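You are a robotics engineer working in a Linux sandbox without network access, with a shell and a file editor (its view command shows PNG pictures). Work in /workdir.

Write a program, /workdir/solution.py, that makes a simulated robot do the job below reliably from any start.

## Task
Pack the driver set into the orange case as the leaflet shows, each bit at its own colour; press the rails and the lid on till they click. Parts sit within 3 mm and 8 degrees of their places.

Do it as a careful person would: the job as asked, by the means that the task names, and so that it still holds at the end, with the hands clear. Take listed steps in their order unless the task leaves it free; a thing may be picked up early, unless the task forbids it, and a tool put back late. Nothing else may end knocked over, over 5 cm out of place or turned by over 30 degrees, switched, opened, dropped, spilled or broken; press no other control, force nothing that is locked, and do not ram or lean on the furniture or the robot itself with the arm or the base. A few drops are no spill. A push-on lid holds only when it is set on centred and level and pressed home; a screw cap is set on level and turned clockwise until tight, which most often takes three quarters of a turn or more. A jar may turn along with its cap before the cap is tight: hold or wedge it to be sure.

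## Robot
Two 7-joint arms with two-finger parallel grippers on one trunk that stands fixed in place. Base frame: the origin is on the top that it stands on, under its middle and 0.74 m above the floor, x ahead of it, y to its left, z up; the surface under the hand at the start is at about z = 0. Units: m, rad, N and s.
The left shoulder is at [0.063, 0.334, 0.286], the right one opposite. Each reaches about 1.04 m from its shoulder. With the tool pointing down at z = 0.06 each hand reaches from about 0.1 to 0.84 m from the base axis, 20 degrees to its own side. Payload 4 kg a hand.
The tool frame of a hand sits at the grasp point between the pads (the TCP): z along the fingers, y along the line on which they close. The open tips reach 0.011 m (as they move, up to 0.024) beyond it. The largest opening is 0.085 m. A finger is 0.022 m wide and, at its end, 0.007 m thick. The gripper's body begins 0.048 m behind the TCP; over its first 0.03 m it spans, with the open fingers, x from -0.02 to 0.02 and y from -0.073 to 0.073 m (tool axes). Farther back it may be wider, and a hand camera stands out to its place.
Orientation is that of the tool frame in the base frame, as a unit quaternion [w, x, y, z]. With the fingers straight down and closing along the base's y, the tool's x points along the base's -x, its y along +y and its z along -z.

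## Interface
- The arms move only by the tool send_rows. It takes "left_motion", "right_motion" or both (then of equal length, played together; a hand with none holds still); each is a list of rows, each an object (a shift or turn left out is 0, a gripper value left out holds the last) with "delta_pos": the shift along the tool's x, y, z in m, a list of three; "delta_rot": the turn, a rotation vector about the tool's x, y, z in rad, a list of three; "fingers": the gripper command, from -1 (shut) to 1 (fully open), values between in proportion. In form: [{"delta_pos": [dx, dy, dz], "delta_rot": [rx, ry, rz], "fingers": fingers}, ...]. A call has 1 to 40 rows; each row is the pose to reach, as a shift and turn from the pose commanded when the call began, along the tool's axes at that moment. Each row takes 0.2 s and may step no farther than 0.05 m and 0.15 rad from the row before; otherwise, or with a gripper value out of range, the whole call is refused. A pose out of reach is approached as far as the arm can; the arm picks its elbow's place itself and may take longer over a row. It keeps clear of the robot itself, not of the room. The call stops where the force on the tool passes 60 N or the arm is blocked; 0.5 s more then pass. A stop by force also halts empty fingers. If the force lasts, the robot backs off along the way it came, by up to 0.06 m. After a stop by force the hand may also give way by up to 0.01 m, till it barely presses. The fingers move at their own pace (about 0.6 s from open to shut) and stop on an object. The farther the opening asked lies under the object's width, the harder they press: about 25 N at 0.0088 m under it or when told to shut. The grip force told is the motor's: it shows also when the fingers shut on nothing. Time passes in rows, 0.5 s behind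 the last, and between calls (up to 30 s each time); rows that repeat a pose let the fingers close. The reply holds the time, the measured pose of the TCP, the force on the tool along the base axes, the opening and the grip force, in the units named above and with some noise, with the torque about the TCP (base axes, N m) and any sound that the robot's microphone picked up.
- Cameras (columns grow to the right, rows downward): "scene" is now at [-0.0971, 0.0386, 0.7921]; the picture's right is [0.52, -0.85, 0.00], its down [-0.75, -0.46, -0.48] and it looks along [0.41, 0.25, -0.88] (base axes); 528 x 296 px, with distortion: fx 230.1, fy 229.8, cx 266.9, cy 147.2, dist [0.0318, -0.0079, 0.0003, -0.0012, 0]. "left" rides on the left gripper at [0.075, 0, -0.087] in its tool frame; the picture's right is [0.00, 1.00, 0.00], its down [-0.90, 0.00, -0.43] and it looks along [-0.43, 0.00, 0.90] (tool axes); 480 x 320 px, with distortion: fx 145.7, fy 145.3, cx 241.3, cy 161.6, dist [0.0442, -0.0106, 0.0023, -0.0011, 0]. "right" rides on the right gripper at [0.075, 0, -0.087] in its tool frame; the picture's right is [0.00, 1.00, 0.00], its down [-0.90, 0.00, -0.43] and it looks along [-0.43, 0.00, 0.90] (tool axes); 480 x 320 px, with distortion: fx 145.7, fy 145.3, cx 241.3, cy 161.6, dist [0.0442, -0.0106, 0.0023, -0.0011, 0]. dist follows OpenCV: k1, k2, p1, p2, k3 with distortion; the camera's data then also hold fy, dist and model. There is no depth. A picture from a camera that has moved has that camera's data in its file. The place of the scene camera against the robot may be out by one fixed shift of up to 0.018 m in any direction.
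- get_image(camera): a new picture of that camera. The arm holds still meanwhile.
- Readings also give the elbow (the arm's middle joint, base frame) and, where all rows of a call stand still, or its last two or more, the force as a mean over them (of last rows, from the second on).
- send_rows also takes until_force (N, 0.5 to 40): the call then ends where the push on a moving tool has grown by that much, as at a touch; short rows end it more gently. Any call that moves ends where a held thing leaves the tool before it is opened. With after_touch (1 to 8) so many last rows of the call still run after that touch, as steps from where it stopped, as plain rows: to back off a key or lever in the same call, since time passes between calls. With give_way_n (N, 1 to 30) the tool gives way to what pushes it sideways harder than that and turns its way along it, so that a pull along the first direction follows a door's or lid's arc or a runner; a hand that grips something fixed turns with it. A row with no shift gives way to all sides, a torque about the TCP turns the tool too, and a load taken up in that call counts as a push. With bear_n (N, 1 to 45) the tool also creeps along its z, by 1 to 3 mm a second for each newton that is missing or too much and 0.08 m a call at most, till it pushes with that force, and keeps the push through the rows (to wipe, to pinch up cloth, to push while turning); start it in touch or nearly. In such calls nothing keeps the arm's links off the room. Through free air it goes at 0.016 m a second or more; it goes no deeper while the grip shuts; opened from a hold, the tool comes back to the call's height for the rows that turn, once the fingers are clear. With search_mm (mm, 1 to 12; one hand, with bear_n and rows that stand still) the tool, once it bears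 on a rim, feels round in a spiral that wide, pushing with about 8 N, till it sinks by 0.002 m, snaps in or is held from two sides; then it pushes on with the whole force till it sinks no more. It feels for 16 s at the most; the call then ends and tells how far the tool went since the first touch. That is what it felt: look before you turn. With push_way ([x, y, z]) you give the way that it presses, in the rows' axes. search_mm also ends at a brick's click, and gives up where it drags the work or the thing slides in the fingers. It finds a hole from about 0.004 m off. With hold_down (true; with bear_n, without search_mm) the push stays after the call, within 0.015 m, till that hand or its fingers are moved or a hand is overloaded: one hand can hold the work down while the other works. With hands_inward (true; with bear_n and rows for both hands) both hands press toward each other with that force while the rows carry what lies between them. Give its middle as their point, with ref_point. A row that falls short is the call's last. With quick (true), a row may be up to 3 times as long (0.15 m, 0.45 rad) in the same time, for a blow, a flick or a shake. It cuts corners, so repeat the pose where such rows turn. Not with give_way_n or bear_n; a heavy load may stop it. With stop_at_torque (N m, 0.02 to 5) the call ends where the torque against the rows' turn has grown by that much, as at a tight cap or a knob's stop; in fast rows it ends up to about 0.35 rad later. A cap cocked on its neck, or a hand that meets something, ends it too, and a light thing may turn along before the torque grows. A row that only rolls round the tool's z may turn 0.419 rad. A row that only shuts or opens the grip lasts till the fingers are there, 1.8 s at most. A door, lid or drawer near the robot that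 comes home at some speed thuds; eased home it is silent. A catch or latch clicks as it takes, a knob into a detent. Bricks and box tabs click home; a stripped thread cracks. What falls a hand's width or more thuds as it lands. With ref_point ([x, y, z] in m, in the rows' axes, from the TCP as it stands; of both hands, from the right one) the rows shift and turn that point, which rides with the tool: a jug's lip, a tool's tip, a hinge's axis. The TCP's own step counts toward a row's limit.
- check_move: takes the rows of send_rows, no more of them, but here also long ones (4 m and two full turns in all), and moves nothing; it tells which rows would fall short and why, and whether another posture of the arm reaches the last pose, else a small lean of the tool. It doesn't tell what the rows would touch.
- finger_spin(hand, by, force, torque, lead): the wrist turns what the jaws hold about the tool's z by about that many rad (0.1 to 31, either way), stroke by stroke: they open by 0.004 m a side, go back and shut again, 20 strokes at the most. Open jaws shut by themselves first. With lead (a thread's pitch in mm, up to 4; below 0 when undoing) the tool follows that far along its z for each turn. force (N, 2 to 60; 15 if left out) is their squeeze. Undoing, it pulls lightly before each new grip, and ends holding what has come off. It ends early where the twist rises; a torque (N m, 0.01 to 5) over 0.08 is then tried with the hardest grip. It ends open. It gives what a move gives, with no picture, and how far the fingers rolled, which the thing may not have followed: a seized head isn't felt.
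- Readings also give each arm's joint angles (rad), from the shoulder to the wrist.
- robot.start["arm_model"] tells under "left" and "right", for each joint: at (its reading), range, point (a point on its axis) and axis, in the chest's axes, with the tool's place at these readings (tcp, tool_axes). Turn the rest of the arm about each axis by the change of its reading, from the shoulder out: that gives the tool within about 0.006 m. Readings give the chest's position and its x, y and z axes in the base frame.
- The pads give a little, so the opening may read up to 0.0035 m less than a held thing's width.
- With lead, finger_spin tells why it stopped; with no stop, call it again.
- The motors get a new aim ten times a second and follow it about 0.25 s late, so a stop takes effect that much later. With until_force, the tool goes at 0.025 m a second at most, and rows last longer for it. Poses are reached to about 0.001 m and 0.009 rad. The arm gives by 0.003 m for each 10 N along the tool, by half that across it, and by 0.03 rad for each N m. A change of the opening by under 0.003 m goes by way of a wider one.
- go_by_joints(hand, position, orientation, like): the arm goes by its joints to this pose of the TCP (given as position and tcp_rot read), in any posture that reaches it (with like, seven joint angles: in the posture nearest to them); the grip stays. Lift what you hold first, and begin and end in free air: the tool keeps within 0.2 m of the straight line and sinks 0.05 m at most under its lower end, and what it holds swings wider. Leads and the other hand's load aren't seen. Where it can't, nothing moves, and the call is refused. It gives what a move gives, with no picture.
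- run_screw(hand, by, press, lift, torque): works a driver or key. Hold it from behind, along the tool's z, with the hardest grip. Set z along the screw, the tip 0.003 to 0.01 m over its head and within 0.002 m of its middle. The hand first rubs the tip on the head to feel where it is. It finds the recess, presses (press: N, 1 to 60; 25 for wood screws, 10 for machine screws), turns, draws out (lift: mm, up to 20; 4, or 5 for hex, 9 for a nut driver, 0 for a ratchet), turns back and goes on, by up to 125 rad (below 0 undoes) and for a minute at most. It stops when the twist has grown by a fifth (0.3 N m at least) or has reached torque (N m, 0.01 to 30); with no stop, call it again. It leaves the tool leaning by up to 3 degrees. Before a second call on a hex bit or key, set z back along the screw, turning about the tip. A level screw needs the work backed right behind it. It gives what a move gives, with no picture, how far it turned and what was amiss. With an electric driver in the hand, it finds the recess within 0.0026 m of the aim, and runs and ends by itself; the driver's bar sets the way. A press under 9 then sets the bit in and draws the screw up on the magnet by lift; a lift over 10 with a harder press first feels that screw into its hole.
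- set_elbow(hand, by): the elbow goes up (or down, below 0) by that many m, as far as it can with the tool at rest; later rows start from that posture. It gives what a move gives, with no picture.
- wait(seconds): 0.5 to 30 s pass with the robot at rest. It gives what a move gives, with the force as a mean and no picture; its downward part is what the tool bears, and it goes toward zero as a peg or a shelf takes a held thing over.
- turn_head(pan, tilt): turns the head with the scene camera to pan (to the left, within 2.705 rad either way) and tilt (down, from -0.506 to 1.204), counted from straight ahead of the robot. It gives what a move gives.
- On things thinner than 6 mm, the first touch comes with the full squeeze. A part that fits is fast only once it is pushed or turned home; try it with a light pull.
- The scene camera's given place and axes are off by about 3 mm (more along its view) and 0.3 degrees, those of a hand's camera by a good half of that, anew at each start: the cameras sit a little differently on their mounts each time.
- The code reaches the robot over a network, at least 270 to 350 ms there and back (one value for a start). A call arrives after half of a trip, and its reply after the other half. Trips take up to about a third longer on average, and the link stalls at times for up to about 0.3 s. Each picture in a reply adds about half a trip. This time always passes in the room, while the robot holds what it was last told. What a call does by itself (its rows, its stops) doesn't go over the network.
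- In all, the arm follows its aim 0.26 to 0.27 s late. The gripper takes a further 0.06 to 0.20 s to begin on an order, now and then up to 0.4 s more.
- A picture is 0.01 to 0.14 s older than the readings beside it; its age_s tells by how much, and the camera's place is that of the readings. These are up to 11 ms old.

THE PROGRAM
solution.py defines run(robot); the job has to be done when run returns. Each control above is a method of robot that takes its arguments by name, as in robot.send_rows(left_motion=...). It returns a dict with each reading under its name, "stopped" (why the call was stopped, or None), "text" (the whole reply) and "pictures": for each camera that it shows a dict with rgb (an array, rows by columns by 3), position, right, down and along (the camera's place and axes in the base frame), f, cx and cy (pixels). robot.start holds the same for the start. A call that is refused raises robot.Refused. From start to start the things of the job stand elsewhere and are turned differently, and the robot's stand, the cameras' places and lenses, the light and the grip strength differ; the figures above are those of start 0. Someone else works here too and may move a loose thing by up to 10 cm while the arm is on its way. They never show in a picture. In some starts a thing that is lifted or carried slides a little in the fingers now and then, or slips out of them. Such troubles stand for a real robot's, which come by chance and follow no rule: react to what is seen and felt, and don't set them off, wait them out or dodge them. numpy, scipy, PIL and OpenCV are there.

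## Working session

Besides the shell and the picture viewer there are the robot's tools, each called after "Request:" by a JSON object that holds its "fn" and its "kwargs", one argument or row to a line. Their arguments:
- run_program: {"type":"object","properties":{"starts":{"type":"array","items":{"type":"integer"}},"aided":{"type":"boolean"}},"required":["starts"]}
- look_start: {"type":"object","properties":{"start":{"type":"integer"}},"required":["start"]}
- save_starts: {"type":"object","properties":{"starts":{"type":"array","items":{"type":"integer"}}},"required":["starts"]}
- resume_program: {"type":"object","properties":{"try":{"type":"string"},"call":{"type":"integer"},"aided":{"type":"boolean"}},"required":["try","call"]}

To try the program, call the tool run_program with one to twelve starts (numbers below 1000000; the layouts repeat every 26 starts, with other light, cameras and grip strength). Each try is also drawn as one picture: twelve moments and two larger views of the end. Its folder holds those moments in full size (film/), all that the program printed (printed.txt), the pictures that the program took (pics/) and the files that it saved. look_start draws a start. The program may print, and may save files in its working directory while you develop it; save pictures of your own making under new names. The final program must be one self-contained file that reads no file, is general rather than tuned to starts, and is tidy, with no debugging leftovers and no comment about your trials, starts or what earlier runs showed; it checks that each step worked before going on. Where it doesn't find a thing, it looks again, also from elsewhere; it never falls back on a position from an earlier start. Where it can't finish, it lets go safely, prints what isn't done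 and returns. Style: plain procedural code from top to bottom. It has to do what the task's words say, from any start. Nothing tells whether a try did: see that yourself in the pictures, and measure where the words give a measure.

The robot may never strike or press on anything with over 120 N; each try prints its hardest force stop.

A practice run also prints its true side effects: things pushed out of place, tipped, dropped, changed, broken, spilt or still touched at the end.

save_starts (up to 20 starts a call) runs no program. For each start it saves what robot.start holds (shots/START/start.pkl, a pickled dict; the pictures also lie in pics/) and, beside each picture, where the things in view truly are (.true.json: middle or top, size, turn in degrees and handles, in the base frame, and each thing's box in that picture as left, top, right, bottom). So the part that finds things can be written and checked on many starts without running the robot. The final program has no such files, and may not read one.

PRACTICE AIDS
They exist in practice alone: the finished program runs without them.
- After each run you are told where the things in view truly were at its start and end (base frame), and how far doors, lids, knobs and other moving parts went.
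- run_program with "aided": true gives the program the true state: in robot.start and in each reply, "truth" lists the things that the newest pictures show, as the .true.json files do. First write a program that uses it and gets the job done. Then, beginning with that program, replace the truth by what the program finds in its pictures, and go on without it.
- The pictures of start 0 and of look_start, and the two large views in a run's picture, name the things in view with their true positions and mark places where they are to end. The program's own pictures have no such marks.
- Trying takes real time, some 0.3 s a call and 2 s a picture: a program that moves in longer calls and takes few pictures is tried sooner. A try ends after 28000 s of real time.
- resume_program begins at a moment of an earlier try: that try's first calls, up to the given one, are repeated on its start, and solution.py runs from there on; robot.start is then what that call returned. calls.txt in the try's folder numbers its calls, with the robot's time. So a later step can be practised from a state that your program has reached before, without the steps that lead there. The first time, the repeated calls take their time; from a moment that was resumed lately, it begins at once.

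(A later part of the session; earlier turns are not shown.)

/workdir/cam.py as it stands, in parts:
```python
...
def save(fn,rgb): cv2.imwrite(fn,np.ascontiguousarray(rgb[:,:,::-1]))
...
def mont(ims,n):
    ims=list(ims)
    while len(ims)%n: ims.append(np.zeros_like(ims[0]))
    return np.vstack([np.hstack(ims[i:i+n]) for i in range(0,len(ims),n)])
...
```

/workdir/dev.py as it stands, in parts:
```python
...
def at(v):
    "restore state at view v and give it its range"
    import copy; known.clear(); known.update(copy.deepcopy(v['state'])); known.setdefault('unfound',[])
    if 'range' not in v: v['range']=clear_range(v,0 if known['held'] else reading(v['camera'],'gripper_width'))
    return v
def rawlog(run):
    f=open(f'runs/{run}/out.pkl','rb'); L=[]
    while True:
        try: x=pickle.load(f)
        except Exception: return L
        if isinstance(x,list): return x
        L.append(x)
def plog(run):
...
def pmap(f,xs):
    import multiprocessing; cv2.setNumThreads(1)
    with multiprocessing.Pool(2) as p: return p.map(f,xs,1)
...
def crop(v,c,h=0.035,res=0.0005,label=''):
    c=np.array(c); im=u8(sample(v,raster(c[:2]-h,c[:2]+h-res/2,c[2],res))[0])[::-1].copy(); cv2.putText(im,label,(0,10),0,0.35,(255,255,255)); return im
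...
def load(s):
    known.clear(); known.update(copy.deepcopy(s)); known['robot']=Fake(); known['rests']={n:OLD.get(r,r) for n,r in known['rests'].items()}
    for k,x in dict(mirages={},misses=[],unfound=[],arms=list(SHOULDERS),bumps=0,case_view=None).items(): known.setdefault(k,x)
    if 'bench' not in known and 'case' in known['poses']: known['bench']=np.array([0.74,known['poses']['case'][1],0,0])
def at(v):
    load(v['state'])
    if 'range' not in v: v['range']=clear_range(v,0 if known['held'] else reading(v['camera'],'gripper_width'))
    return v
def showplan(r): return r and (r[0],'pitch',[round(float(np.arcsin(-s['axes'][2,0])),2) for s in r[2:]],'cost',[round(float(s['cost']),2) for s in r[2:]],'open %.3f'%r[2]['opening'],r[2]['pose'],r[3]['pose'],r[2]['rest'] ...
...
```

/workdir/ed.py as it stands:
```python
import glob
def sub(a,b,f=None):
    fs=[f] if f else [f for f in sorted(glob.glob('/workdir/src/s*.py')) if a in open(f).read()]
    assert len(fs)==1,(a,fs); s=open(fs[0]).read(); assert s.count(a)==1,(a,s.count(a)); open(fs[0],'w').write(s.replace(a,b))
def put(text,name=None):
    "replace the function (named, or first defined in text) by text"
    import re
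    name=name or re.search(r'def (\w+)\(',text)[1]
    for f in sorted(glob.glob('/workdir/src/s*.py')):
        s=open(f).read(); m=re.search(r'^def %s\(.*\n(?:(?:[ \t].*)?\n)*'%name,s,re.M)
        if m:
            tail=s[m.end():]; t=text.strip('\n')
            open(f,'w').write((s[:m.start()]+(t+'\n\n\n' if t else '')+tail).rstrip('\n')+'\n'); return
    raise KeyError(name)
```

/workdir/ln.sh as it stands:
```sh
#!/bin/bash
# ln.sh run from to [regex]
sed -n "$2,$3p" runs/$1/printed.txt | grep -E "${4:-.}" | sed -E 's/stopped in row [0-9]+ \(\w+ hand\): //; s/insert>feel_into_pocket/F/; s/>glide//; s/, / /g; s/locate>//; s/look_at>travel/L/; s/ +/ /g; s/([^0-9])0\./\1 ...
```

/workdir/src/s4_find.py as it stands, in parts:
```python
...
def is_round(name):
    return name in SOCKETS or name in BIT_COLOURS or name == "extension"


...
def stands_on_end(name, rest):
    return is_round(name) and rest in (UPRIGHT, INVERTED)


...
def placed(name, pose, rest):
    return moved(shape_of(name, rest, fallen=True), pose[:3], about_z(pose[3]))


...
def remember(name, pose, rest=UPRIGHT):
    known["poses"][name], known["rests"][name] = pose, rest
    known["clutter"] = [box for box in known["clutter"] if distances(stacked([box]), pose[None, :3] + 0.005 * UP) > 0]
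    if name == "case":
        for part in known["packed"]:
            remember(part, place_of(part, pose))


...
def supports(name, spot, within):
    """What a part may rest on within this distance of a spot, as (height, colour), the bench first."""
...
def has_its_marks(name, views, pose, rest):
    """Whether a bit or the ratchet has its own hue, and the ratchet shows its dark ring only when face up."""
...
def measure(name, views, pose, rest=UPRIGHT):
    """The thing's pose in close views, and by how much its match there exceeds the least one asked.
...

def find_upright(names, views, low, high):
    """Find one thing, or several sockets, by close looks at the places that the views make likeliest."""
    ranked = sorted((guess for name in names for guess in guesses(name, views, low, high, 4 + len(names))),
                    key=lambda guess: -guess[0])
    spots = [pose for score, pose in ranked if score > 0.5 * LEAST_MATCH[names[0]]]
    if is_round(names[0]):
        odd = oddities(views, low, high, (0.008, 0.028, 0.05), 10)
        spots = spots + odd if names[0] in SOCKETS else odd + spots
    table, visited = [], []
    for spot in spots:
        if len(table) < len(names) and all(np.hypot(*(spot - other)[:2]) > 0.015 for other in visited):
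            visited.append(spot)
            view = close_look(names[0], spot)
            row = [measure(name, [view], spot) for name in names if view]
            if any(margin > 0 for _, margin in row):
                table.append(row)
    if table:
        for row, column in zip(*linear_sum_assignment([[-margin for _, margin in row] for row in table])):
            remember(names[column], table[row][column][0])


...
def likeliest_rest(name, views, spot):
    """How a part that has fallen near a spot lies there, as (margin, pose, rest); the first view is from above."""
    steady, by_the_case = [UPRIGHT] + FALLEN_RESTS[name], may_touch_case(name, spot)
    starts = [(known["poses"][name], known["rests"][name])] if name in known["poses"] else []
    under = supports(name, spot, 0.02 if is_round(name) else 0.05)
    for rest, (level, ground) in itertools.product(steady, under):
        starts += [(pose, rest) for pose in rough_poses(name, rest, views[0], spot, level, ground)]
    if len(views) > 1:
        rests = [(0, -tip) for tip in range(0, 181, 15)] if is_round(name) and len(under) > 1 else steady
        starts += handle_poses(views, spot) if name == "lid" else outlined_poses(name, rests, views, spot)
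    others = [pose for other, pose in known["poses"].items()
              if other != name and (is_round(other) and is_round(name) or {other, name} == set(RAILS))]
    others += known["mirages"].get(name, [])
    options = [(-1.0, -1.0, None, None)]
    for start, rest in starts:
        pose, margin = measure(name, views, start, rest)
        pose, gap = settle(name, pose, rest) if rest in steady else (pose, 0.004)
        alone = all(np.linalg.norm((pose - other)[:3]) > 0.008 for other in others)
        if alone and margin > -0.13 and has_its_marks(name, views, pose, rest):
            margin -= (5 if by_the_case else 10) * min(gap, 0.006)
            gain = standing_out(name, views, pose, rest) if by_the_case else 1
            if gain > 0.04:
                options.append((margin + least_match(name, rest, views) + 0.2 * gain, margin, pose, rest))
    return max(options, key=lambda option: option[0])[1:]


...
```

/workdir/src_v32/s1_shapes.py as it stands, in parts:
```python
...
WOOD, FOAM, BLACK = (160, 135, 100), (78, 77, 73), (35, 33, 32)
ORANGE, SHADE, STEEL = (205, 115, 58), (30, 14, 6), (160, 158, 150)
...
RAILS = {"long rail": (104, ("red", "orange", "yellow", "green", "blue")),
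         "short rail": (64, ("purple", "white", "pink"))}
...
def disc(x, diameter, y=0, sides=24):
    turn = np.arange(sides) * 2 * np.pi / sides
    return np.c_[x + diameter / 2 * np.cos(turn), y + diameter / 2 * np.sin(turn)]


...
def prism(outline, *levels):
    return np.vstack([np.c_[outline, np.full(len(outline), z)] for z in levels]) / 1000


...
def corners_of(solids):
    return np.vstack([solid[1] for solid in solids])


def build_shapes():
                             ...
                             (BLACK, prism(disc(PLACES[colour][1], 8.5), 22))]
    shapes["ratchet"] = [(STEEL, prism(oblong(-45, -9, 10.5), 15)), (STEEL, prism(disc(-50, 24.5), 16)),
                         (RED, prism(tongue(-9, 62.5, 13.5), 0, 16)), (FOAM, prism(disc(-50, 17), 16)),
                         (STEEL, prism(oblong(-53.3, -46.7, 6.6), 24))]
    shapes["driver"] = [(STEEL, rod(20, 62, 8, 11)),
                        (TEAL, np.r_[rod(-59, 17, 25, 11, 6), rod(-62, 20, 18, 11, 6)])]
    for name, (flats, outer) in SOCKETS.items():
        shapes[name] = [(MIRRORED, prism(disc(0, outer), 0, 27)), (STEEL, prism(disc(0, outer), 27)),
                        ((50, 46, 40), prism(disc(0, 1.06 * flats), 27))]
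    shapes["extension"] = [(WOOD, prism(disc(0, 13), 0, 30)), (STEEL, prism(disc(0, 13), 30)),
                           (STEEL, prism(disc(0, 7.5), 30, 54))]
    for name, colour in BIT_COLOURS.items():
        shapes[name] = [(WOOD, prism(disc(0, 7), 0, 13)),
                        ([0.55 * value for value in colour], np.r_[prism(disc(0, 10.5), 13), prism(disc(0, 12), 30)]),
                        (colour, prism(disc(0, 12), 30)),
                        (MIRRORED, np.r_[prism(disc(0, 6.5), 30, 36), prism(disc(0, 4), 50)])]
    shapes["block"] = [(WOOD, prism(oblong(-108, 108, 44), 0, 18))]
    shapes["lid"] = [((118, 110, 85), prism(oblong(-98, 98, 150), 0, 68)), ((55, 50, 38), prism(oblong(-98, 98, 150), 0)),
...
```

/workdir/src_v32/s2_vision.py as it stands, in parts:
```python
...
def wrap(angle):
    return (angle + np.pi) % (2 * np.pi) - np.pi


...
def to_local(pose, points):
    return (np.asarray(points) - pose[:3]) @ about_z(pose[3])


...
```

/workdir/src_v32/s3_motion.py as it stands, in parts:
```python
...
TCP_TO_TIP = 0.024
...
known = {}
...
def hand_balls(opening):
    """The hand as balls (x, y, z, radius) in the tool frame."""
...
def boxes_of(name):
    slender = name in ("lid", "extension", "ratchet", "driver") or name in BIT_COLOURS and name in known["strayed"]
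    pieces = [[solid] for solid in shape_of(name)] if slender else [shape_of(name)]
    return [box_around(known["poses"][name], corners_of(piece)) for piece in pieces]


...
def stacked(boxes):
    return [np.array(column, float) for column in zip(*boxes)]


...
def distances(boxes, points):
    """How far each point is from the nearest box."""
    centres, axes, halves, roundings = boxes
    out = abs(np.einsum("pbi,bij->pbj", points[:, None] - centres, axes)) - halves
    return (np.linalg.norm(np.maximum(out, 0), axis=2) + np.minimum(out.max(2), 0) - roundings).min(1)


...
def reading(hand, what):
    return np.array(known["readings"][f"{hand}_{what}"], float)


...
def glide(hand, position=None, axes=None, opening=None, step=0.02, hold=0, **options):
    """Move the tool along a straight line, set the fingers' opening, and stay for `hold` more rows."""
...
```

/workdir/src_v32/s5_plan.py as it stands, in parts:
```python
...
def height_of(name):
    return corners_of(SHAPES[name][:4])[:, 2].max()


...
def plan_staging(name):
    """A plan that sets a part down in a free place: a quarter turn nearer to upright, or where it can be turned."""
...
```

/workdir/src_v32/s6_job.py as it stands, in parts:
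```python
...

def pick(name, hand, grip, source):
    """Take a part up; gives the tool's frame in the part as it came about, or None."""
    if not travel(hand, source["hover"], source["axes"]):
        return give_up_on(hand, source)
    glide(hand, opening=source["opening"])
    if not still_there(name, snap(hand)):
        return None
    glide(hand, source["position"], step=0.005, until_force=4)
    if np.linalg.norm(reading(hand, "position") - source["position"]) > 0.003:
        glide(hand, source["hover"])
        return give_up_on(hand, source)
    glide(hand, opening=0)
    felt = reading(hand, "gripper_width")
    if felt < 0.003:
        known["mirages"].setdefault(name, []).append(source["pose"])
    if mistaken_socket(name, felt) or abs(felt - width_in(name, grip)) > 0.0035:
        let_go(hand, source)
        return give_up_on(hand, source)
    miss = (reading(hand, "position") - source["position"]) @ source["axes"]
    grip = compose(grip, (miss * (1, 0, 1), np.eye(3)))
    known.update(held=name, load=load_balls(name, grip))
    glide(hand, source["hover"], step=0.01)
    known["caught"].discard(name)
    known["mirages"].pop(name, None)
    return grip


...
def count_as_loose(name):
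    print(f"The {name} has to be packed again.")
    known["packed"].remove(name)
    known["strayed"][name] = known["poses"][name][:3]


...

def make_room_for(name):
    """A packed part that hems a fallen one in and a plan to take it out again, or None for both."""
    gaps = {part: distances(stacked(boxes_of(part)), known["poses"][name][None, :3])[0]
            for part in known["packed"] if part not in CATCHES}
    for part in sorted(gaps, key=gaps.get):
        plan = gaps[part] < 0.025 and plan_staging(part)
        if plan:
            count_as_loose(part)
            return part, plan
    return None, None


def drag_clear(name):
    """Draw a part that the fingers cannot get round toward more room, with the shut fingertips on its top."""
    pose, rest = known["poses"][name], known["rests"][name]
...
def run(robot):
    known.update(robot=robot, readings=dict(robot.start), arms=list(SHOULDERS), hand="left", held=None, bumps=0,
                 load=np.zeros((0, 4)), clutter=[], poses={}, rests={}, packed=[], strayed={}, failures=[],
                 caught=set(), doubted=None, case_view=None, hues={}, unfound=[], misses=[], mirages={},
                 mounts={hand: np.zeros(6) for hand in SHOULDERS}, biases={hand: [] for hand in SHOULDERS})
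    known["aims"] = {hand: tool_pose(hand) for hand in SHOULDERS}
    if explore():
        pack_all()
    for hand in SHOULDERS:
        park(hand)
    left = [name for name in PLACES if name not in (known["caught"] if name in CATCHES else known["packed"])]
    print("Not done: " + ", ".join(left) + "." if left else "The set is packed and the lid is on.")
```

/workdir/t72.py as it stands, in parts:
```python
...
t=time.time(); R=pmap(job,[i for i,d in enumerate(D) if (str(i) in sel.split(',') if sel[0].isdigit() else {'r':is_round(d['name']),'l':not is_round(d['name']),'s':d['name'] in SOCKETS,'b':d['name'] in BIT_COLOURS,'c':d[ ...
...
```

View /workdir/tmp/a.png

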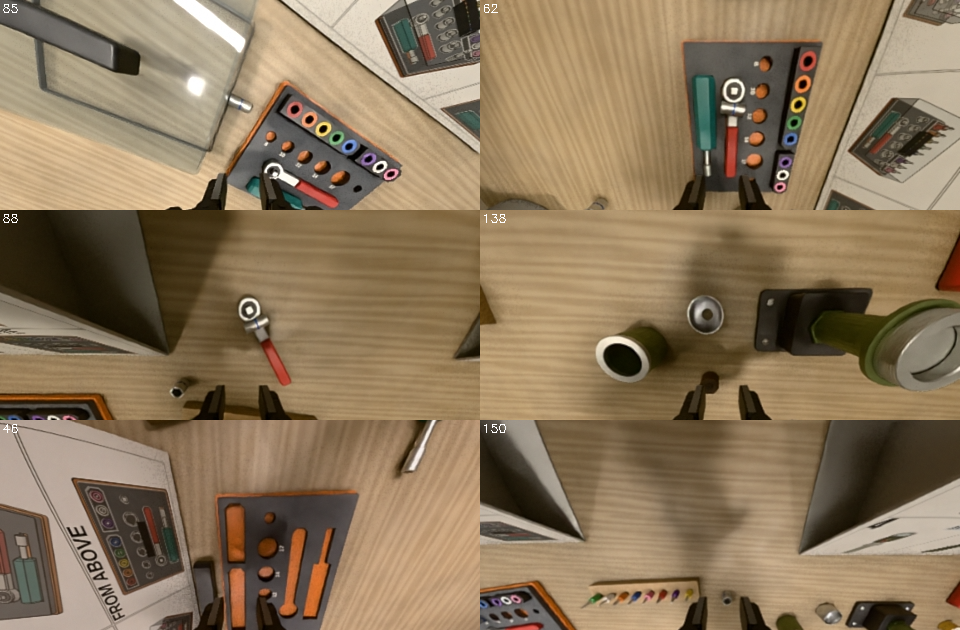

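```bash
cd /workdir && export OMP_NUM_THREADS=1 && W=200 ./ln.sh 032_start327 566 1032 'examine \|.*5 pic|again|PACK' | head -20; grep -n "^def moved" -A12 src/s2_vision.py; grep -n "^def paint" -A22 src/s2_vision.py; grep -n "^def match_edges" -A42 src/s2_vision.py
```

```text
M examine | socket 12 | None 5 pic 131 margin -1.00 None 
M examine | socket 12 | (0 -165) 5 pic 137 margin -.03 [ .4054 .3001 -.0011 .0514] err -2.6 .1 .2 tilt 180
M examine | socket 12 | (0 -90) 5 pic 155 margin -.19 [ .3274 -.4608 .026 1.4876] err -80.6 -760.8 20.7 tilt 180
PACK socket 12 | False -31.2 82.5 -10.0 yaw 0 tilt 180 clicks 2 t 1848.2 call 681
M examine | socket 12 | (0 -165) 5 pic 204 margin -.04 [ .4053 .2999 -.0009 .1176] err -2.7 -.1 .4 tilt 180
M examine | socket 12 | (0 0) 5 pic 210 margin -.08 [ .2896 -.0832 . . ] err -.4 .8 -.5 tilt 180
The socket 12 has to be packed again.
M examine | socket 12 | (0 -165) 5 pic 220 margin .05 [.3286 .2565 .0107 .064 ] err -2.4 -.5 2.0 tilt 180
M examine | socket 12 | (0 -165) 5 pic 226 margin .02 [.3285 .2564 .0104 .0837] err -2.5 -.6 1.7 tilt 180
M examine | socket 12 | (0 -150) 5 pic 232 margin .04 [ .3268 .258 .0113 -.1842] err -4.2 1.0 3.4 tilt 180
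The socket 10 has to be packed again.
M examine | socket 10 | (0 0) 5 pic 238 margin .42 [.2442 .0472 . 3.6652] err .2 .2 -.5 tilt 0
PACK socket 10 | True -.1 .0 .0 yaw 0 tilt 0 clicks 2 t 2310.9 call 847
22:def moved(solids, shift, axes):
23-    return [(colour, *[points @ axes.T + shift for points in corners]) for colour, *corners in solids]
24-
25-
26-def raster(low, high, level, cell):
27-    """Points of a level plane between two corners; columns run along x and rows along y."""
28-    x, y = np.meshgrid(np.arange(low[0], high[0], cell), np.arange(low[1], high[1], cell))
29-    return np.dstack([x, y, np.full_like(x, level)])
30-
31-
32-# ---------------------------------------------------------------- pictures
33-
34-
104:def paint(solids, eye, plane, ground=WOOD):
105-    """How solids look from the eye, drawn on a raster of their own frame."""
106-    cell = plane[0, 1, 0] - plane[0, 0, 0]
107-    canvas = np.full((3 * plane.shape[0], 3 * plane.shape[1], 3), ground, np.uint8)
108-    for colour, *corners in solids:
109-        if faces_away(corners[0], eye):
110-            continue
111-        hulls = [cv2.convexHull(np.float32((cast(c, eye, plane[0, 0, 2]) - plane[0, 0, :2]) * 3 / cell + 1))
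112-                 for c in corners]
113-        hull = hulls[0] if len(hulls) == 1 else cv2.intersectConvexConvex(*hulls)[1]
114-        if hull is not None and (abs(hull) < 1e5).all():
115-            cv2.fillPoly(canvas, [np.int32(np.round(hull))], colour)
116-    return cv2.resize(np.float32(canvas), plane.shape[1::-1], interpolation=cv2.INTER_AREA)
117-
118-
119-def match_edges(view, solids, pose, reach, ground=WOOD):
120-    """Slide the painted thing's edges across the picture's, up to `reach` pixels to each side.
121-
122-    Gives for each edge point its place and normal, the ray along which it was found and how alike it looked.
123-    """
124-    eye = to_local(pose, view["eye"])
125-    corners = corners_of(solids)
126-    level = corners[:, 2].mean()
119:def match_edges(view, solids, pose, reach, ground=WOOD):
120-    """Slide the painted thing's edges across the picture's, up to `reach` pixels to each side.
121-
122-    Gives for each edge point its place and normal, the ray along which it was found and how alike it looked.
123-    """
124-    eye = to_local(pose, view["eye"])
125-    corners = corners_of(solids)
126-    level = corners[:, 2].mean()
127-    cell = np.linalg.norm(eye - (0, 0, level)) / view["focal"][0] / 3
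128-    outline = cast(corners, eye, level)
129-    half, slide = 6, int(3 * reach)
130-    plane = raster(outline.min(0) - 12 * cell, outline.max(0) + 12 * cell, level, cell)
131-    drawing = paint(solids, eye, plane, ground)
132-    rows, columns = np.nonzero(cv2.Canny(np.uint8(drawing), 30, 60))
133-    rows, columns = (found[::1 + len(found) // 900] if len(found) else [0] for found in (rows, columns))
134-    sharp = cv2.GaussianBlur(drawing, (0, 0), 1.2)
135-    gx, gy = (cv2.Sobel(sharp, -1, *order)[rows, columns] for order in ((1, 0), (0, 1)))
136-    angle = np.arctan2(2 * (gx * gy).sum(1), (gx * gx - gy * gy).sum(1)) / 2
137-    normals = np.c_[np.cos(angle), np.sin(angle), 0 * angle]
138-    points = plane[rows, columns]
139-    lines = points[:, None] + normals[:, None] * cell * np.arange(-half - slide, half + slide + 1)[:, None]
140-    cells = np.float32((lines[:, slide:-slide, :2] - plane[0, 0, :2]) / cell)
141-    expected = np.diff(features(cv2.remap(cv2.GaussianBlur(drawing, (0, 0), 1.8), cells, None, cv2.INTER_LINEAR)), axis=1)
142-    colours, shown = sample(view, to_world(pose, lines))
143-    seen = np.lib.stride_tricks.sliding_window_view(np.diff(features(colours), axis=1), 2 * half, axis=1)
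144-    power = (expected ** 2).sum((1, 2))[:, None] + 1e-9
145-    alike = np.einsum("nkc,nsck->ns", expected, seen) / np.sqrt(power * ((seen ** 2).sum((2, 3)) + 0.1 * power))
146-    shifts = np.arange(-slide, slide + 1)
147-    best = (alike * (1 - 0.3 * (shifts / slide) ** 2))[:, 1:-1].argmax(1) + 1
148-    before, peak, after = (alike[np.arange(len(best)), best + k] for k in (-1, 0, 1))
149-    shift = shifts[best] + np.clip((after - before) / np.maximum(4 * peak - 2 * before - 2 * after, 1e-6), -1, 1)
150-    rays = (to_world(pose, points + normals * cell * shift[:, None]) - view["eye"]) @ view["axes"].T
151-    keep = shown.all(1)
152-    return {"points": points[keep], "normals": normals[keep], "rays": rays[keep], "pixel": 3 * cell,
153-            "weights": np.clip(2 * peak[keep] - 0.8, 0, 1), "alike": alike[keep, slide], "share": keep.mean()}
154-
155-
156-def edge_errors(view, edges, pose):
157-    """Weighted distances, in pixels, of matched edges from where the pose puts them."""
158-    eye = to_local(pose, view["eye"])
159-    rays = edges["rays"] @ view["axes"] @ about_z(pose[3])
160-    found = eye + rays * ((edges["points"][:, 2] - eye[2]) / rays[:, 2])[:, None]
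161-    return edges["weights"] * ((found - edges["points"]) * edges["normals"]).sum(1) / edges["pixel"]
```

```bash
cd /workdir && export OMP_NUM_THREADS=1 && grep -n "^def faces_away" -A8 src/s2_vision.py; cat > t77.py <<'E'
from dev import *
V=plog('032_start327'); ims=[]
for k0 in (137,210,220):
    for k in range(k0,k0+5):
        v=at(V[k]); t=v['truth'].get('socket 12') or V[k0]['truth']['socket 12']; ims.append(crop(v,t['centre'],0.028,0.0003,str(k)))
save('tmp/a.png',mont(ims,5))
D=[[{**at(V[k]),'rgb':np.uint8(np.clip(V[k]['rgb'],0,255))} for k in range(k0,k0+5)] for k0 in (137,210,220)]
pickle.dump(D,open('tmp/inv.pkl','wb'))
E
python t77.py; cat t74.py; cat t72.py
```

```text
98:def faces_away(corners, eye):
99-    """Whether a solid is a flat face, with its corners anticlockwise, that shows its back to the eye."""
100-    normal = np.cross(corners[1] - corners[0], corners[2] - corners[0])
101-    return abs((corners - corners[0]) @ normal).max() < 1e-15 and (eye - corners[0]) @ normal < 0
102-
103-
104-def paint(solids, eye, plane, ground=WOOD):
105-    """How solids look from the eye, drawn on a raster of their own frame."""
106-    cell = plane[0, 1, 0] - plane[0, 0, 0]
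from dev import *
F=falls()
def one(i):
    f=F[i]; t=f['t']; n=f['name']; load(f['state']); known['poses'].pop(n,None); g=np.random.default_rng(i); c0=np.array(t['centre']); p=c0+g.normal(0,0.004,3)
    if n!='lid' and not may_touch_case(n,p): p=likeliest_rest(n,f['close'][:1],p)[1]
    if p is not None: m,p,r=likeliest_rest(n,f['close'],p)
    if p is None: return '%d %s none t%d %d'%(i,n,t['tilt'],may_touch_case(n,c0))
    c=corners_of(shape_of(n,r)); e=(to_world(p,(c.min(0)+c.max(0))/2)-c0)*1000; tl=np.degrees(np.arccos(rest_frame(n,r)[1][2,2]))
    return (m<0 or np.linalg.norm(e)>4 or abs(tl-t['tilt'])>20 and n!='driver') and '%d %s m%.2f e%s t%d/%d %d'%(i,n,m,np.int32(e),tl,t['tilt'],may_touch_case(n,c0))
R=pmap(one,[i for i,f in enumerate(F) if f['t'] and (len(sys.argv)<2 or f['name']==sys.argv[1])]); print(len(R),' | '.join(filter(None,R)))
from dev import *
import dev; PP=dev.PP=[-1.5,0.4]
for a in sys.argv[2:]: k,x=a.split('='); PP[int(k)]=float(x)
D=incase(); sel=sys.argv[1]; T={s:t[0] for s,W,t in pickle.load(open('tmp/lid.pkl','rb'))}
def centre_of(n,pose,rest): c=corners_of(SHAPES[n]); f=part_frame(n,pose,rest); return f[0]+f[1]@((c.min(0)+c.max(0))/2), np.degrees(np.arccos(np.clip(f[1][2,2],-1,1)))
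def job(i):
    d=D[i]; load(d['state']); n=d['name']; g=np.random.default_rng(i); known['poses'].pop(n,None); spot=d['spot']+g.normal(0,0.004 if is_round(n) else 0.018,3); t0=time.time()
    if n=='lid' and d['run']<'027': d.update(t=T[int(d['run'][9:])],there=True); d['spot']=np.array(d['t']['centre']); spot=d['views'][0]['eye']
    m,pose,rest=likeliest_rest(n,d['views'],spot)
    if pose is None: return d['there'] and '%d %s NONE'%(i,n),None,d['there'],m
    c,t=centre_of(n,pose,rest); e=1000*(c-d['spot']); v=d['views'][0]; h=0.032 if is_round(n) else 0.07
    pl=raster(c[:2]-h,c[:2]+h-h/128,c[2],h/64); a=u8(sample(v,pl)[0]); a[cv2.Canny(u8(paint(placed(n,pose,rest),v['eye'],pl,(255,0,255))),30,60)>0]=(0,255,255); a=a[::-1].copy(); cv2.putText(a,'%d'%i,(0,10),0,0.35,(255,255,255))
    if not d['there']: return '%d %s NEG %.2f'%(i,n,m),a,m>0,m
    bad=np.hypot(*e[:2])>(3 if is_round(n) else 7) or abs(e[2])>3.5 or abs(t-d['t']['tilt'])>23 or m<0
    return '%d %s m%.2f e%.0f,%.0f t%d/%d %ds'%(i,n,m,np.hypot(*e[:2]),e[2],t,d['t']['tilt'],time.time()-t0),a,bad,m
t=time.time(); R=pmap(job,[i for i,d in enumerate(D) if (str(i) in sel.split(',') if sel[0].isdigit() else {'r':is_round(d['name']),'l':not is_round(d['name']),'s':d['name'] in SOCKETS,'b':d['name'] in BIT_COLOURS,'c':d['name'] in CATCHES,'n':i>=100}[sel])])
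print(' | '.join(r[0].replace('socket ','s') for r in R if r[2])); print('bad',sum(r[2] for r in R),'of',len(R),round(time.time()-t))
B=[r[1] for r in R if r[1] is not None and r[2]]
if B: save('tmp/a.png',mont(B,min(len(B),10)))
```

View /workdir/tmp/a.png

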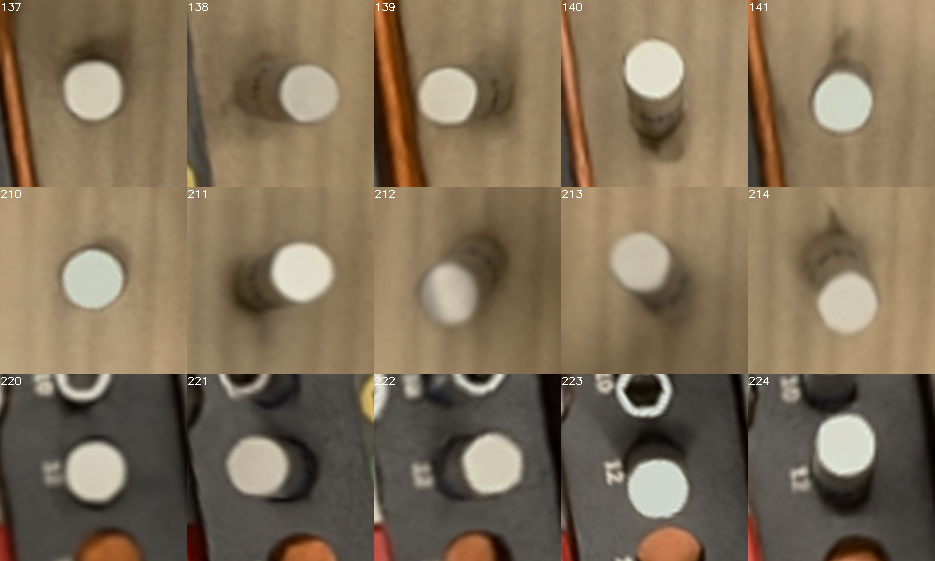

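```bash
cd /workdir && export OMP_NUM_THREADS=1 && python - <<'E'
from ed import *
sub('''                        ((50, 46, 40), prism(disc(0, 1.06 * flats), 27))]
    shapes["extension"] = [(WOOD''','''                        ((50, 46, 40), prism(disc(0, 1.06 * flats), 27)), (STEEL, prism(disc(0, outer)[::-1], 0))]
    shapes["extension"] = [(WOOD''')
E
cat > t78.py <<'E'
from dev import *
D=pickle.load(open('tmp/inv.pkl','rb'))
def job(W):
    for v in W: v['rgb']=np.float32(v['rgb'])
    load(W[0]['state']); known['poses'].pop('socket 12',None); t=W[0]['truth']['socket 12']
    return likeliest_rest('socket 12',W,np.array(t['centre'])+0.003),t['centre'],likeliest_rest('socket 12',W[:1],np.array(t['centre'])+0.003)
for r in pmap(job,D): print(r)
E
python t78.py
cat > t79.py <<'E'
from dev import *
np.set_printoptions(precision=4)
S={}
for r,k,n in (('032_start318',101,'green'),('032_start319',261,'purple'),('032_start326',230,'yellow'),('032_start321',89,'socket 8')):
    L=rawlog(r); s=L[k+1]['state'] if n!='socket 8' else L[k+1]['state']; S[r]=(s,n)
pickle.dump(S,open('tmp/room.pkl','wb'))
for r,(s,n) in S.items():
    load(s); print(r,n,known['poses'][n],known['rests'][n],to_local(known['poses']['case'],known['poses'][n][:3]),np.degrees(wrap(known['poses'][n][3]-known['poses']['case'][3])))
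    gaps={part: round(distances(stacked(boxes_of(part)), known["poses"][n][None, :3])[0],3) for part in known['poses'] if part!=n}; print({k:g for k,g in gaps.items() if g<0.04})
    for o in ('socket 12','socket 14'):
        if gaps[o]<0.025:
            p=plan_staging(o); print(o,showplan(p))
            if p:
                st=p[2]; b=hand_balls(st['opening']); b=np.vstack([b,[(0,s*(st['opening']/2+0.0035),0.0205,0.0035) for s in(1,-1)]]); c=st['position']+b[:,:3]@st['axes'].T
                print(np.round(1000*(distances(stacked(boxes_of(n)),c)-b[:,3]),1)[[0,1,2,3,9,10,11,12,-2,-1]])
E
python t79.py
```

```text
((np.float64(0.2716680151735087), array([0.41, 0.3 , 0.  , 0.  ]), (0, -180)), [0.408, 0.3, 0.014], (np.float64(0.37296703457832336), array([0.41, 0.3 , 0.  , 0.  ]), (0, -180)))
((np.float64(0.3380010984888791), array([ 0.29, -0.08,  0.  ,  0.  ]), (0, -180)), [0.29, -0.084, 0.014], (np.float64(0.35572806000709534), array([ 0.29, -0.08,  0.  ,  0.  ]), (0, -180)))
((np.float64(0.3274097318935966), array([0.33, 0.26, 0.01, 0.  ]), (0, -180)), [0.331, 0.257, 0.024], (np.float64(0.34352877736091614), array([0.33, 0.26, 0.02, 0.  ]), (0, -180)))
032_start318 green [0.4177 0.1505 0.0205 2.2878] (0, -60) [0.0177 0.0421 0.0205] -140.7178334881134
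{'case': np.float64(0.001), 'long rail': np.float64(0.003), 'short rail': np.float64(0.007), 'socket 17': np.float64(0.019), 'socket 14': np.float64(0.016), 'socket 12': np.float64(0.035)}
socket 14 ('left', 'pitch', [-0.3, -0.3], 'cost', [1.5, 0.6], 'open 0.025', array([0.3913, 0.1593, 0.01  , 9.4562]), array([ 0.3118, -0.0196,  0.    ,  3.1416]), (0, 0), (0, 0), 'z 0.0512')
[13.3  3.6 12.3  6.2 18.3  7.1 12.5  5.1  8.1 12.6]
032_start319 purple [0.4003 0.2494 0.02   5.1067] (0, -90) [0.0072 0.0354 0.02  ] 10.235694003863683
{'case': np.float64(0.0), 'short rail': np.float64(0.019), 'socket 14': np.float64(0.009), 'socket 12': np.float64(0.023), 'socket 17': np.float64(0.024), 'long rail': np.float64(0.009), 'blue': np.float64(0.013), 'green': np.float64(0.022)}
socket 12 ('left', 'pitch', [0.3, 0.3], 'cost', [1.48, 0.6], 'open 0.022', array([0.3751, 0.2738, 0.01  , 6.237 ]), array([0.3526, 0.0047, 0.    , 0.    ]), (0, 0), (0, 0), 'z 0.0512')
[16.3 29.7 15.6 25.4 19.1 31.1 21.3 28.7 23.  24.8]
socket 14 ('left', 'pitch', [0.3, 0.3], 'cost', [1.5, 0.6], 'open 0.025', array([0.3815, 0.2445, 0.01  , 6.237 ]), array([0.3526, 0.0047, 0.    , 0.    ]), (0, 0), (0, 0), 'z 0.0512')
[18.6 31.6 18.2 27.2  8.8 22.3 10.9 19.  25.  15.5]
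032_start326 yellow [0.3946 0.2531 0.02   8.1659] (0, -90) [-0.0163  0.0334  0.02  ] -163.500791690486
{'case': np.float64(-0.0), 'socket 14': np.float64(0.016), 'socket 10': np.float64(0.028), 'socket 12': np.float64(0.009), 'long rail': np.float64(0.011), 'orange': np.float64(0.037)}
socket 12 ('left', 'pitch', [0.3, 0.3], 'cost', [1.48, 0.6], 'open 0.022', array([0.3772, 0.2585, 0.01  , 6.0454]), array([0.2526, 0.0549, 0.    , 0.    ]), (0, 0), (0, 0), 'z 0.0512')
[15.1 27.4 15.3 23.9  2.5 16.4  7.2 14.3 21.2  9.1]
socket 14 ('left', 'pitch', [-0.0, -0.0], 'cost', [0.85, 0.0], 'open 0.032', array([ 0.3779,  0.2285,  0.01  , 10.7578]), array([ 0.3323, -0.0055,  0.    ,  4.1888]), (0, 0), (0, 0), 'z 0.0460')
[39.6 29.9 37.5 31.3 15.5  0.9 13.   5.5 34.3  8. ]
032_start321 socket 8 [0.4191 0.4962 0.     4.8487] (0, -90) [-0.1284  0.0277  0.    ] 9.139214008479092
{'case': np.float64(0.03), 'lid': np.float64(0.013)}
```

```bash
cd /workdir && export OMP_NUM_THREADS=1 && python - <<'E'
from ed import *
sub('''    if np.linalg.norm(reading(hand, "position") - source["position"]) > 0.003:
        glide(hand, source["hover"])''','''    if not embraces(name, hand, source):
        glide(hand, source["hover"])''')
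sub('''def pick(name, hand, grip, source):''','''def embraces(name, hand, source):
    """Whether the open fingers have come down round a part; one that stands on end may be held higher up."""
    position = reading(hand, "position")
    depth = source["pose"][2] + height_of(name) - position[2] - TCP_TO_TIP * source["axes"][2, 2]
    return np.linalg.norm(position - source["position"]) < 0.003 or stands_on_end(name, source["rest"]) and depth > 0.003


def pick(name, hand, grip, source):''')
put('''def make_room_for(name):
    """A packed part or the lid that hems a fallen part in and a plan to move it away, or None for both."""
    movable = [part for part in known["poses"] if part in known["packed"] and part not in RAILS or part == "lid" != name]
    gaps = {part: distances(stacked(boxes_of(part)), known["poses"][name][None, :3])[0] for part in movable}
    for part in sorted(gaps, key=lambda part: (known["cleared"].count((part, name)), gaps[part])):
        near = gaps[part] < (0.06 if part == "lid" else 0.025)
        plan = near and known["cleared"].count((part, name)) < 2 and plan_staging(part)
        if plan:
            known["cleared"].append((part, name))
            if part in known["packed"]:
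                count_as_loose(part)
            return part, plan
    return None, None
''')
sub("misses=[], mirages={},","misses=[], mirages={}, cleared=[],")
sub('''            row = [measure(name, [view], spot) for name in names if view]
            if any(margin > 0 for _, margin in row):''','''            row = [measure(name, [view], spot) for name in names if view]
            if any(margin > 0 and stands_alone(names[0], pose) for pose, margin in row):''')
sub('''def find_upright(''','''def stands_alone(name, pose):
    """Whether a pose is neither that of a part that looks alike nor one at which the fingers have shut on nothing."""
    taken = [other_pose for other, other_pose in known["poses"].items()
             if other != name and (is_round(other) and is_round(name) or {other, name} == set(RAILS))]
    return all(np.linalg.norm((pose - other)[:3]) > 0.008 for other in taken + known["mirages"].get(name, []))


def find_upright(''')
sub('''    others = [pose for other, pose in known["poses"].items()
              if other != name and (is_round(other) and is_round(name) or {other, name} == set(RAILS))]
    others += known["mirages"].get(name, [])
''','')
sub('''        alone = all(np.linalg.norm((pose - other)[:3]) > 0.008 for other in others)
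        if alone and margin''','''        if stands_alone(name, pose) and margin''')
sub('''        rests = [(0, -tip) for tip in range(0, 181, 15)] if is_round(name) and len(under) > 1 else steady
''','''        may_lean = is_round(name) and (len(under) > 1 or distances(stacked(known["fixed"]), spot[None, :3])[0] < 0.02)
        rests = [(0, -tip) for tip in range(0, 181, 15)] if may_lean else steady
''')
E
sed -i 's/dict(mirages={},/dict(cleared=[],mirages={},/' dev.py
cat > t80.py <<'E'
from dev import *
np.set_printoptions(precision=3)
for r,(s,n) in pickle.load(open('tmp/room.pkl','rb')).items():
    load(s); p,pl=make_room_for(n); print(r,n,p,showplan(pl))
    if p=='lid': remember('lid',pl[3]['pose']); print(showplan(plan_staging(n)))
E
python t80.py; W=220 ./ln.sh 032_start325 138 330 'examine \||new|DROP'
```

```text
The socket 17 has to be packed again.
032_start318 green socket 17 ('left', 'pitch', [-0.0, -0.0], 'cost', [0.75, 0.0], 'open 0.035', array([ 0.392,  0.126,  0.01 , 10.503]), array([ 0.312, -0.02 ,  0.   ,  3.665]), (0, 0), (0, 0), 'z 0.0490')
The blue has to be packed again.
032_start319 purple blue ('left', 'pitch', [-0.0, -0.0], 'cost', [0.78, 0.0], 'open 0.024', array([0.418, 0.257, 0.02 , 8.331]), array([0.353, 0.005, 0.   , 1.047]), (0, 0), (0, 0), 'z 0.0580')
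The socket 14 has to be packed again.
032_start326 yellow socket 14 ('left', 'pitch', [-0.0, -0.0], 'cost', [0.85, 0.0], 'open 0.032', array([ 0.378,  0.228,  0.01 , 10.758]), array([ 0.332, -0.005,  0.   ,  4.189]), (0, 0), (0, 0), 'z 0.0460')
032_start321 socket 8 lid ('left', 'pitch', [-0.0, -0.0], 'cost', [0.0, 0.0], 'open 0.028', array([0.405, 0.607, 0.   , 1.676]), array([0.361, 0.663, 0.   , 2.094]), (0, 0), (0, 0), 'z 0.0980')
('left', 'pitch', [-0.0, -0.0], 'cost', [0.0, 0.0], 'open 0.025', array([0.419, 0.496, 0.   , 4.849]), array([0.458, 0.063, 0.   , 4.189]), (0, -90), (0, -90), 'z 0.0255')
DROP long rail at [.4398 .1805 .0973]
M examine | long rail | None 1 pic 38 margin -1.00 None 
M new [[.465 .143] [.463 .179] [.499 .179]] [.461 .176 .01]
M examine | long rail | (0 -180) 5 pic 40 margin -.03 [.499 .081 .0149 7.8852] err 38.0 -95.0 15.9 tilt 90
M examine | long rail | (0 -180) 4 pic 45 margin -.03 [.5001 .0821 .0118 4.7406] err 39.1 -93.9 12.8 tilt 90
M examine | long rail | (0 -180) 5 pic 49 margin -.15 [.4987 .2185 .0154 4.6266] err 37.7 42.5 16.4 tilt 90
M examine | long rail | (0 -180) 5 pic 54 margin -.04 [.4614 .1761 . 7.9031] err .4 .1 1.0 tilt 90
M examine | long rail | (-90 0) 5 pic 59 margin -.15 [.5008 .1207 .0054 1.6027] err 39.8 -55.3 5.4 tilt 90
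M examine | long rail | None 4 pic 64 margin -1.00 None 
M new [[.464 .18] [.462 .216] [.464 .144]] [.461 .176 .01]
M examine | long rail | (0 -180) 5 pic 69 margin -.08 [.5031 .2496 .0186 4.5472] err 42.1 73.6 19.6 tilt 90
M examine | long rail | None 4 pic 74 margin -1.00 None 
M new [[.463 .14] [.459 .176]] False
M new [] False
M new [] [.461 .176 .01]
M new [] [.461 .176 .01]
M new [[.464 .145]] False
M new [] False
M new [] False
M new [] False
M new [] [.461 .176 .01]
M new [] False
M new [] [.461 .176 .01]
M new [] [.461 .176 .01]
M new [] [.461 .176 .01]
```

```bash
cd /workdir && export OMP_NUM_THREADS=1 && cat > t81.py <<'E'
from dev import *
np.set_printoptions(precision=3)
def job(r):
    L=rawlog(r); out=[]
    for m in re.finditer(r'M examine \| (.*?) \| (\(.*?\)) [2-5] pic (\d+) margin (\S+) \[(.*?)\] *(err (\S+) (\S+) (\S+))?',open(f'runs/{r}/printed.txt').read()):
        load(L[int(m[3])]['state']); n=m[1]; rest=eval(m[2]); p=np.array(m[5].split(),float); c=corners_of(placed(n,p,rest)); mid=c.mean(0)[None]
        e=np.hypot(float(m[7]),float(m[8])) if m[6] else -1
        df=distances(stacked(known['fixed']),mid)[0]; dc=distances(stacked(known['clutter']),mid)[0] if known['clutter'] else 1
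        if min(df,dc)<0.02 or e>20: out.append('%s %s m%s e%d fixed %.3f clutter %.3f'%(r[-3:],n,m[4],e,df,dc))
    return out
for o in pmap(job,['032_start%d'%s for s in range(316,328)]):
    for l in o: print(l)
E
python t81.py
```

```text
316 socket 10 m-0.18 e87 fixed 0.096 clutter 0.306
316 lid m-0.09 e160 fixed 0.188 clutter 0.226
320 socket 8 m-0.09 e373 fixed -0.002 clutter 0.368
320 socket 8 m-0.08 e346 fixed -0.002 clutter 0.370
320 socket 8 m-0.05 e400 fixed 0.127 clutter -0.006
320 socket 8 m-0.10 e167 fixed -0.002 clutter 0.367
320 socket 8 m-0.11 e715 fixed 0.125 clutter -0.006
320 socket 8 m-0.04 e-1 fixed 0.126 clutter -0.006
320 socket 8 m-0.09 e160 fixed 0.007 clutter 0.360
320 socket 8 m-0.09 e164 fixed -0.002 clutter 0.369
320 socket 8 m-0.17 e131 fixed 0.171 clutter 0.220
320 socket 8 m-0.10 e163 fixed 0.008 clutter 0.358
320 socket 8 m-0.10 e157 fixed 0.009 clutter 0.357
320 socket 8 m0.02 e179 fixed -0.005 clutter 0.384
320 socket 8 m-0.06 e168 fixed -0.002 clutter 0.373
321 extension m-0.15 e247 fixed 0.252 clutter 0.201
321 extension m-0.13 e262 fixed 0.263 clutter 0.186
323 socket 8 m-0.14 e123 fixed 0.210 clutter 0.219
323 lid m-0.12 e222 fixed 0.218 clutter 0.587
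323 lid m0.00 e46 fixed 0.166 clutter 0.463
323 lid m-0.07 e-1 fixed 0.005 clutter 0.407
324 green m-0.10 e4 fixed 0.016 clutter 0.433
324 green m-0.10 e4 fixed 0.016 clutter 0.433
324 green m-0.09 e4 fixed 0.016 clutter 0.433
324 green m-0.09 e3 fixed 0.015 clutter 0.434
324 green m-0.07 e2 fixed 0.014 clutter 0.435
324 green m-0.08 e2 fixed 0.014 clutter 0.435
324 green m-0.10 e3 fixed 0.015 clutter 0.434
324 green m-0.07 e2 fixed 0.009 clutter 0.439
325 long rail m-0.03 e102 fixed -0.003 clutter 0.130
325 long rail m-0.03 e101 fixed -0.006 clutter 0.131
325 long rail m-0.15 e56 fixed -0.007 clutter 0.257
325 long rail m-0.04 e0 fixed 0.019 clutter 0.208
325 long rail m-0.15 e68 fixed 0.002 clutter 0.161
325 long rail m-0.08 e84 fixed -0.010 clutter 0.288
325 long rail m-0.04 e101 fixed -0.003 clutter 0.130
325 long rail m-0.04 e101 fixed -0.006 clutter 0.131
325 long rail m0.03 e102 fixed -0.009 clutter 0.131
325 long rail m0.06 e101 fixed -0.007 clutter 0.131
325 long rail m-0.06 e103 fixed -0.004 clutter 0.129
325 long rail m0.03 e101 fixed -0.006 clutter 0.131
325 long rail m-0.07 e103 fixed -0.004 clutter 0.129
325 long rail m0.04 e101 fixed -0.008 clutter 0.132
325 long rail m-0.05 e102 fixed -0.004 clutter 0.130
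325 long rail m0.04 e101 fixed -0.007 clutter 0.132
325 long rail m-0.06 e103 fixed -0.004 clutter 0.129
325 long rail m0.04 e101 fixed -0.008 clutter 0.132
325 long rail m-0.05 e103 fixed -0.005 clutter 0.130
326 orange m-0.11 e303 fixed 0.123 clutter 0.303
327 short rail m-0.08 e334 fixed 0.206 clutter 0.145
327 short rail m-0.10 e296 fixed 0.154 clutter 0.120
327 socket 12 m-0.19 e765 fixed 0.133 clutter 0.003
327 extension m-0.12 e294 fixed 0.125 clutter 0.008
```

```bash
cd /workdir && export OMP_NUM_THREADS=1 && python - <<'E'
from ed import *
sub('''        if stands_alone(name, pose) and margin > -0.13 and has_its_marks(name, views, pose, rest):''','''        room = distances(furniture, corners_of(placed(name, pose, rest)).mean(0)[None])[0]
        if room > 0.003 and stands_alone(name, pose) and margin > -0.13 and has_its_marks(name, views, pose, rest):''')
sub('''        may_lean = is_round(name) and (len(under) > 1 or distances(stacked(known["fixed"]), spot[None, :3])[0] < 0.02)''','''        may_lean = is_round(name) and (len(under) > 1 or distances(furniture, spot[None, :3])[0] < 0.025)''')
sub('''    under = supports(name, spot, 0.02 if is_round(name) else 0.05)
''','''    under, furniture = supports(name, spot, 0.02 if is_round(name) else 0.05), stacked(known["fixed"] + known["clutter"])
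''')
E
cat > lint.py <<'E'
import ast,re,glob,collections,builtins
s=''.join(open(f).read() for f in sorted(glob.glob('/workdir/src/s*.py'))); t=ast.parse(s)
names=collections.Counter(n.id for n in ast.walk(t) if isinstance(n,ast.Name) and isinstance(n.ctx,ast.Load))
top=[n.name for n in t.body if isinstance(n,ast.FunctionDef)]+[x.id for n in t.body if isinstance(n,ast.Assign) for tg in n.targets for x in ast.walk(tg) if isinstance(x,ast.Name)]+[(a.asname or a.name) for n in t.body if isinstance(n,(ast.Import,ast.ImportFrom)) for a in n.names]
print('unused',[n for n in top if not names[n]],'twice',[n for n,c in collections.Counter(top).items() if c>1])
for f in t.body:
    if isinstance(f,ast.FunctionDef):
        st={n.id for n in ast.walk(f) if isinstance(n,ast.Name) and isinstance(n.ctx,ast.Store)}|{a.arg for a in ast.walk(f) if isinstance(a,ast.arg)}|{n.name for n in ast.walk(f) if isinstance(n,ast.FunctionDef) and n is not f}; ld={n.id for n in ast.walk(f) if isinstance(n,ast.Name) and isinstance(n.ctx,ast.Load)}
        if st-ld-{'_'}: print(f.name,'unused',st-ld-{'_'})
        if ld-st-set(top)-set(dir(builtins)): print(f.name,'undefined',ld-st-set(top)-set(dir(builtins)))
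for i,l in enumerate(s.split('\n')):
    if len(l)>120: print(i+1,len(l),l.strip())
print(len(s.split('\n')))
E
python lint.py; (python t74.py; python t72.py s) 2>&1 | tail
```

```text
unused ['run'] twice []
108 122 shapes["lid"] = [((118, 110, 85), prism(oblong(-98, 98, 150), 0, 68)), ((55, 50, 38), prism(oblong(-98, 98, 150), 0)),
109 121 ((110, 99, 72), prism(oblong(-95, 95, 144), 0)), ((50, 48, 46), prism(oblong(-36, 36, 14), 68, 91))]
119 121 shapes["ratchet"] = [(STEEL, prism(oblong(-53.3, -46.7, 6.6), 16, 24)), (STEEL, prism(oblong(-45, -9, 10.5), 1, 15)),
279 122 expected = np.diff(features(cv2.remap(cv2.GaussianBlur(drawing, (0, 0), 1.8), cells, None, cv2.INTER_LINEAR)), axis=1)
341 121 images = features([colours] + [cv2.GaussianBlur(paint(solids, eye, plane), (0, 0), 1) for solids in (first, second)])
427 121 """How surely something small stands at each place: at these levels it differs from its surroundings in all views."""
826 121 LEAST_MATCH = {"case": 0.5, "lid": 0.33, "ratchet": 0.55, "driver": 0.42, "extension": 0.55, **dict.fromkeys(RAILS, 0.4),
1197 123 views = [remount({**view, "range": clear_range(view, LOOKING_GAP)}, known["mounts"][view["camera"]]) for view in views]
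1258 121 cells = [np.float32(cast(middles.reshape(-1, 3), eye, 0) / cell + room).reshape(len(middles), -1, 2) for eye in eyes]
1261 125 shape = [(255 * np.eye(3)[material(colour)], corners) for colour, corners in placed(name, np.r_[0, 0, 0, yaw], rest)]
1263 122 scores = sum(cv2.remap(cv2.matchTemplate(gain, paint(moved(shape, down, np.eye(3)), eye, patch, 0), cv2.TM_CCORR),
1270 121 ranked = sorted((best_place(rest, 2 * np.pi * step / count) for step in range(count)), key=lambda item: -item[0])
1311 121 under, furniture = supports(name, spot, 0.02 if is_round(name) else 0.05), stacked(known["fixed"] + known["clutter"])
1468 123 by_its_ends = abs(grip[1][2, 1]) > 0.5 or is_overturned_ratchet(name, known["rests"][name])  # which may lie on an edge
1687 121 return np.linalg.norm(position - source["position"]) < 0.003 or stands_on_end(name, source["rest"]) and depth > 0.003
1856 121 movable = [part for part in known["poses"] if part in known["packed"] and part not in RAILS or part == "lid" != name]
2019
80 25 socket 10 m0.07 e[ 4 -1  5] t180/90 0 | 46 lid m0.07 e[ 0  6 -1] t0/11 1 | 76 orange m0.18 e[0 0 0] t150/105 1
15 s8 m0.05 e7,3 t29/0 9s | 29 s10 m0.04 e3,-0 t89/90 8s | 36 s12 m0.02 e3,2 t105/123 8s | 48 s17 m0.08 e3,1 t75/90 8s | 93 s10 m-0.04 e3,0 t180/54 7s
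bad 5 of 38 149
```

```bash
cd /workdir && for n in "socket 8" "socket 10" "socket 12" "socket 14" "socket 17" extension; do echo -n "$n: "; cat runs/02[6-9]*/printed.txt runs/03*/printed.txt | grep -E "M examine \| $n \| \(0, 0\) [3-5] pic" | sed -E 's/.*margin (\S+) \[ *\S+ +\S+ +(\S+).*(tilt [0-9]+|\] *)$/\1@\2,\3/; s/tilt /t/; s/,t0$//; s/@0\.($|,)/\1/' | sort -n | tr '\n' ' ' | cut -c1-220; echo; done
```

```text
socket 8: 0.33 0.36 0.39 0.39 0.39@0.02 0.42 

socket 10: 0.38 0.38 0.39 0.39 0.40 0.41 0.41 0.41 0.41 0.42 0.42 0.43 0.43 0.43 0.43@0.01 0.44 0.44 0.44 0.44 0.44 0.44 

socket 12: -0.08,t180 0.33 0.35 0.35@0.01 0.38 0.38 0.38 0.38@0.01 0.39 0.40 0.40 0.40 0.40@0.01 0.40@0.01 0.40@0.01 0.40@0.02 0.41 0.41@0.01 0.42 0.42 

socket 14: 0.35 0.36 0.37 0.37 0.37 0.38 0.39 0.39 0.39 0.39 0.40 0.40 0.40 0.40@0.01 0.41 0.41 0.41 0.41@0.02 0.42 0.42 0.42 0.42@0.01 0.42@0.01 0.42@0.01 0.42@0.01 0.43@0.01 0.43@0.01 0.44@0.01 0.44@0.01 0.44@0.01 0.44@0.01 0.44@

socket 17: 0.31 0.35 0.38 0.39 0.39 0.40 0.42 0.42@0.032 0.43@0.02 

extension: -0.12,t90 0.10 0.12 0.14 0.14 0.15 
```

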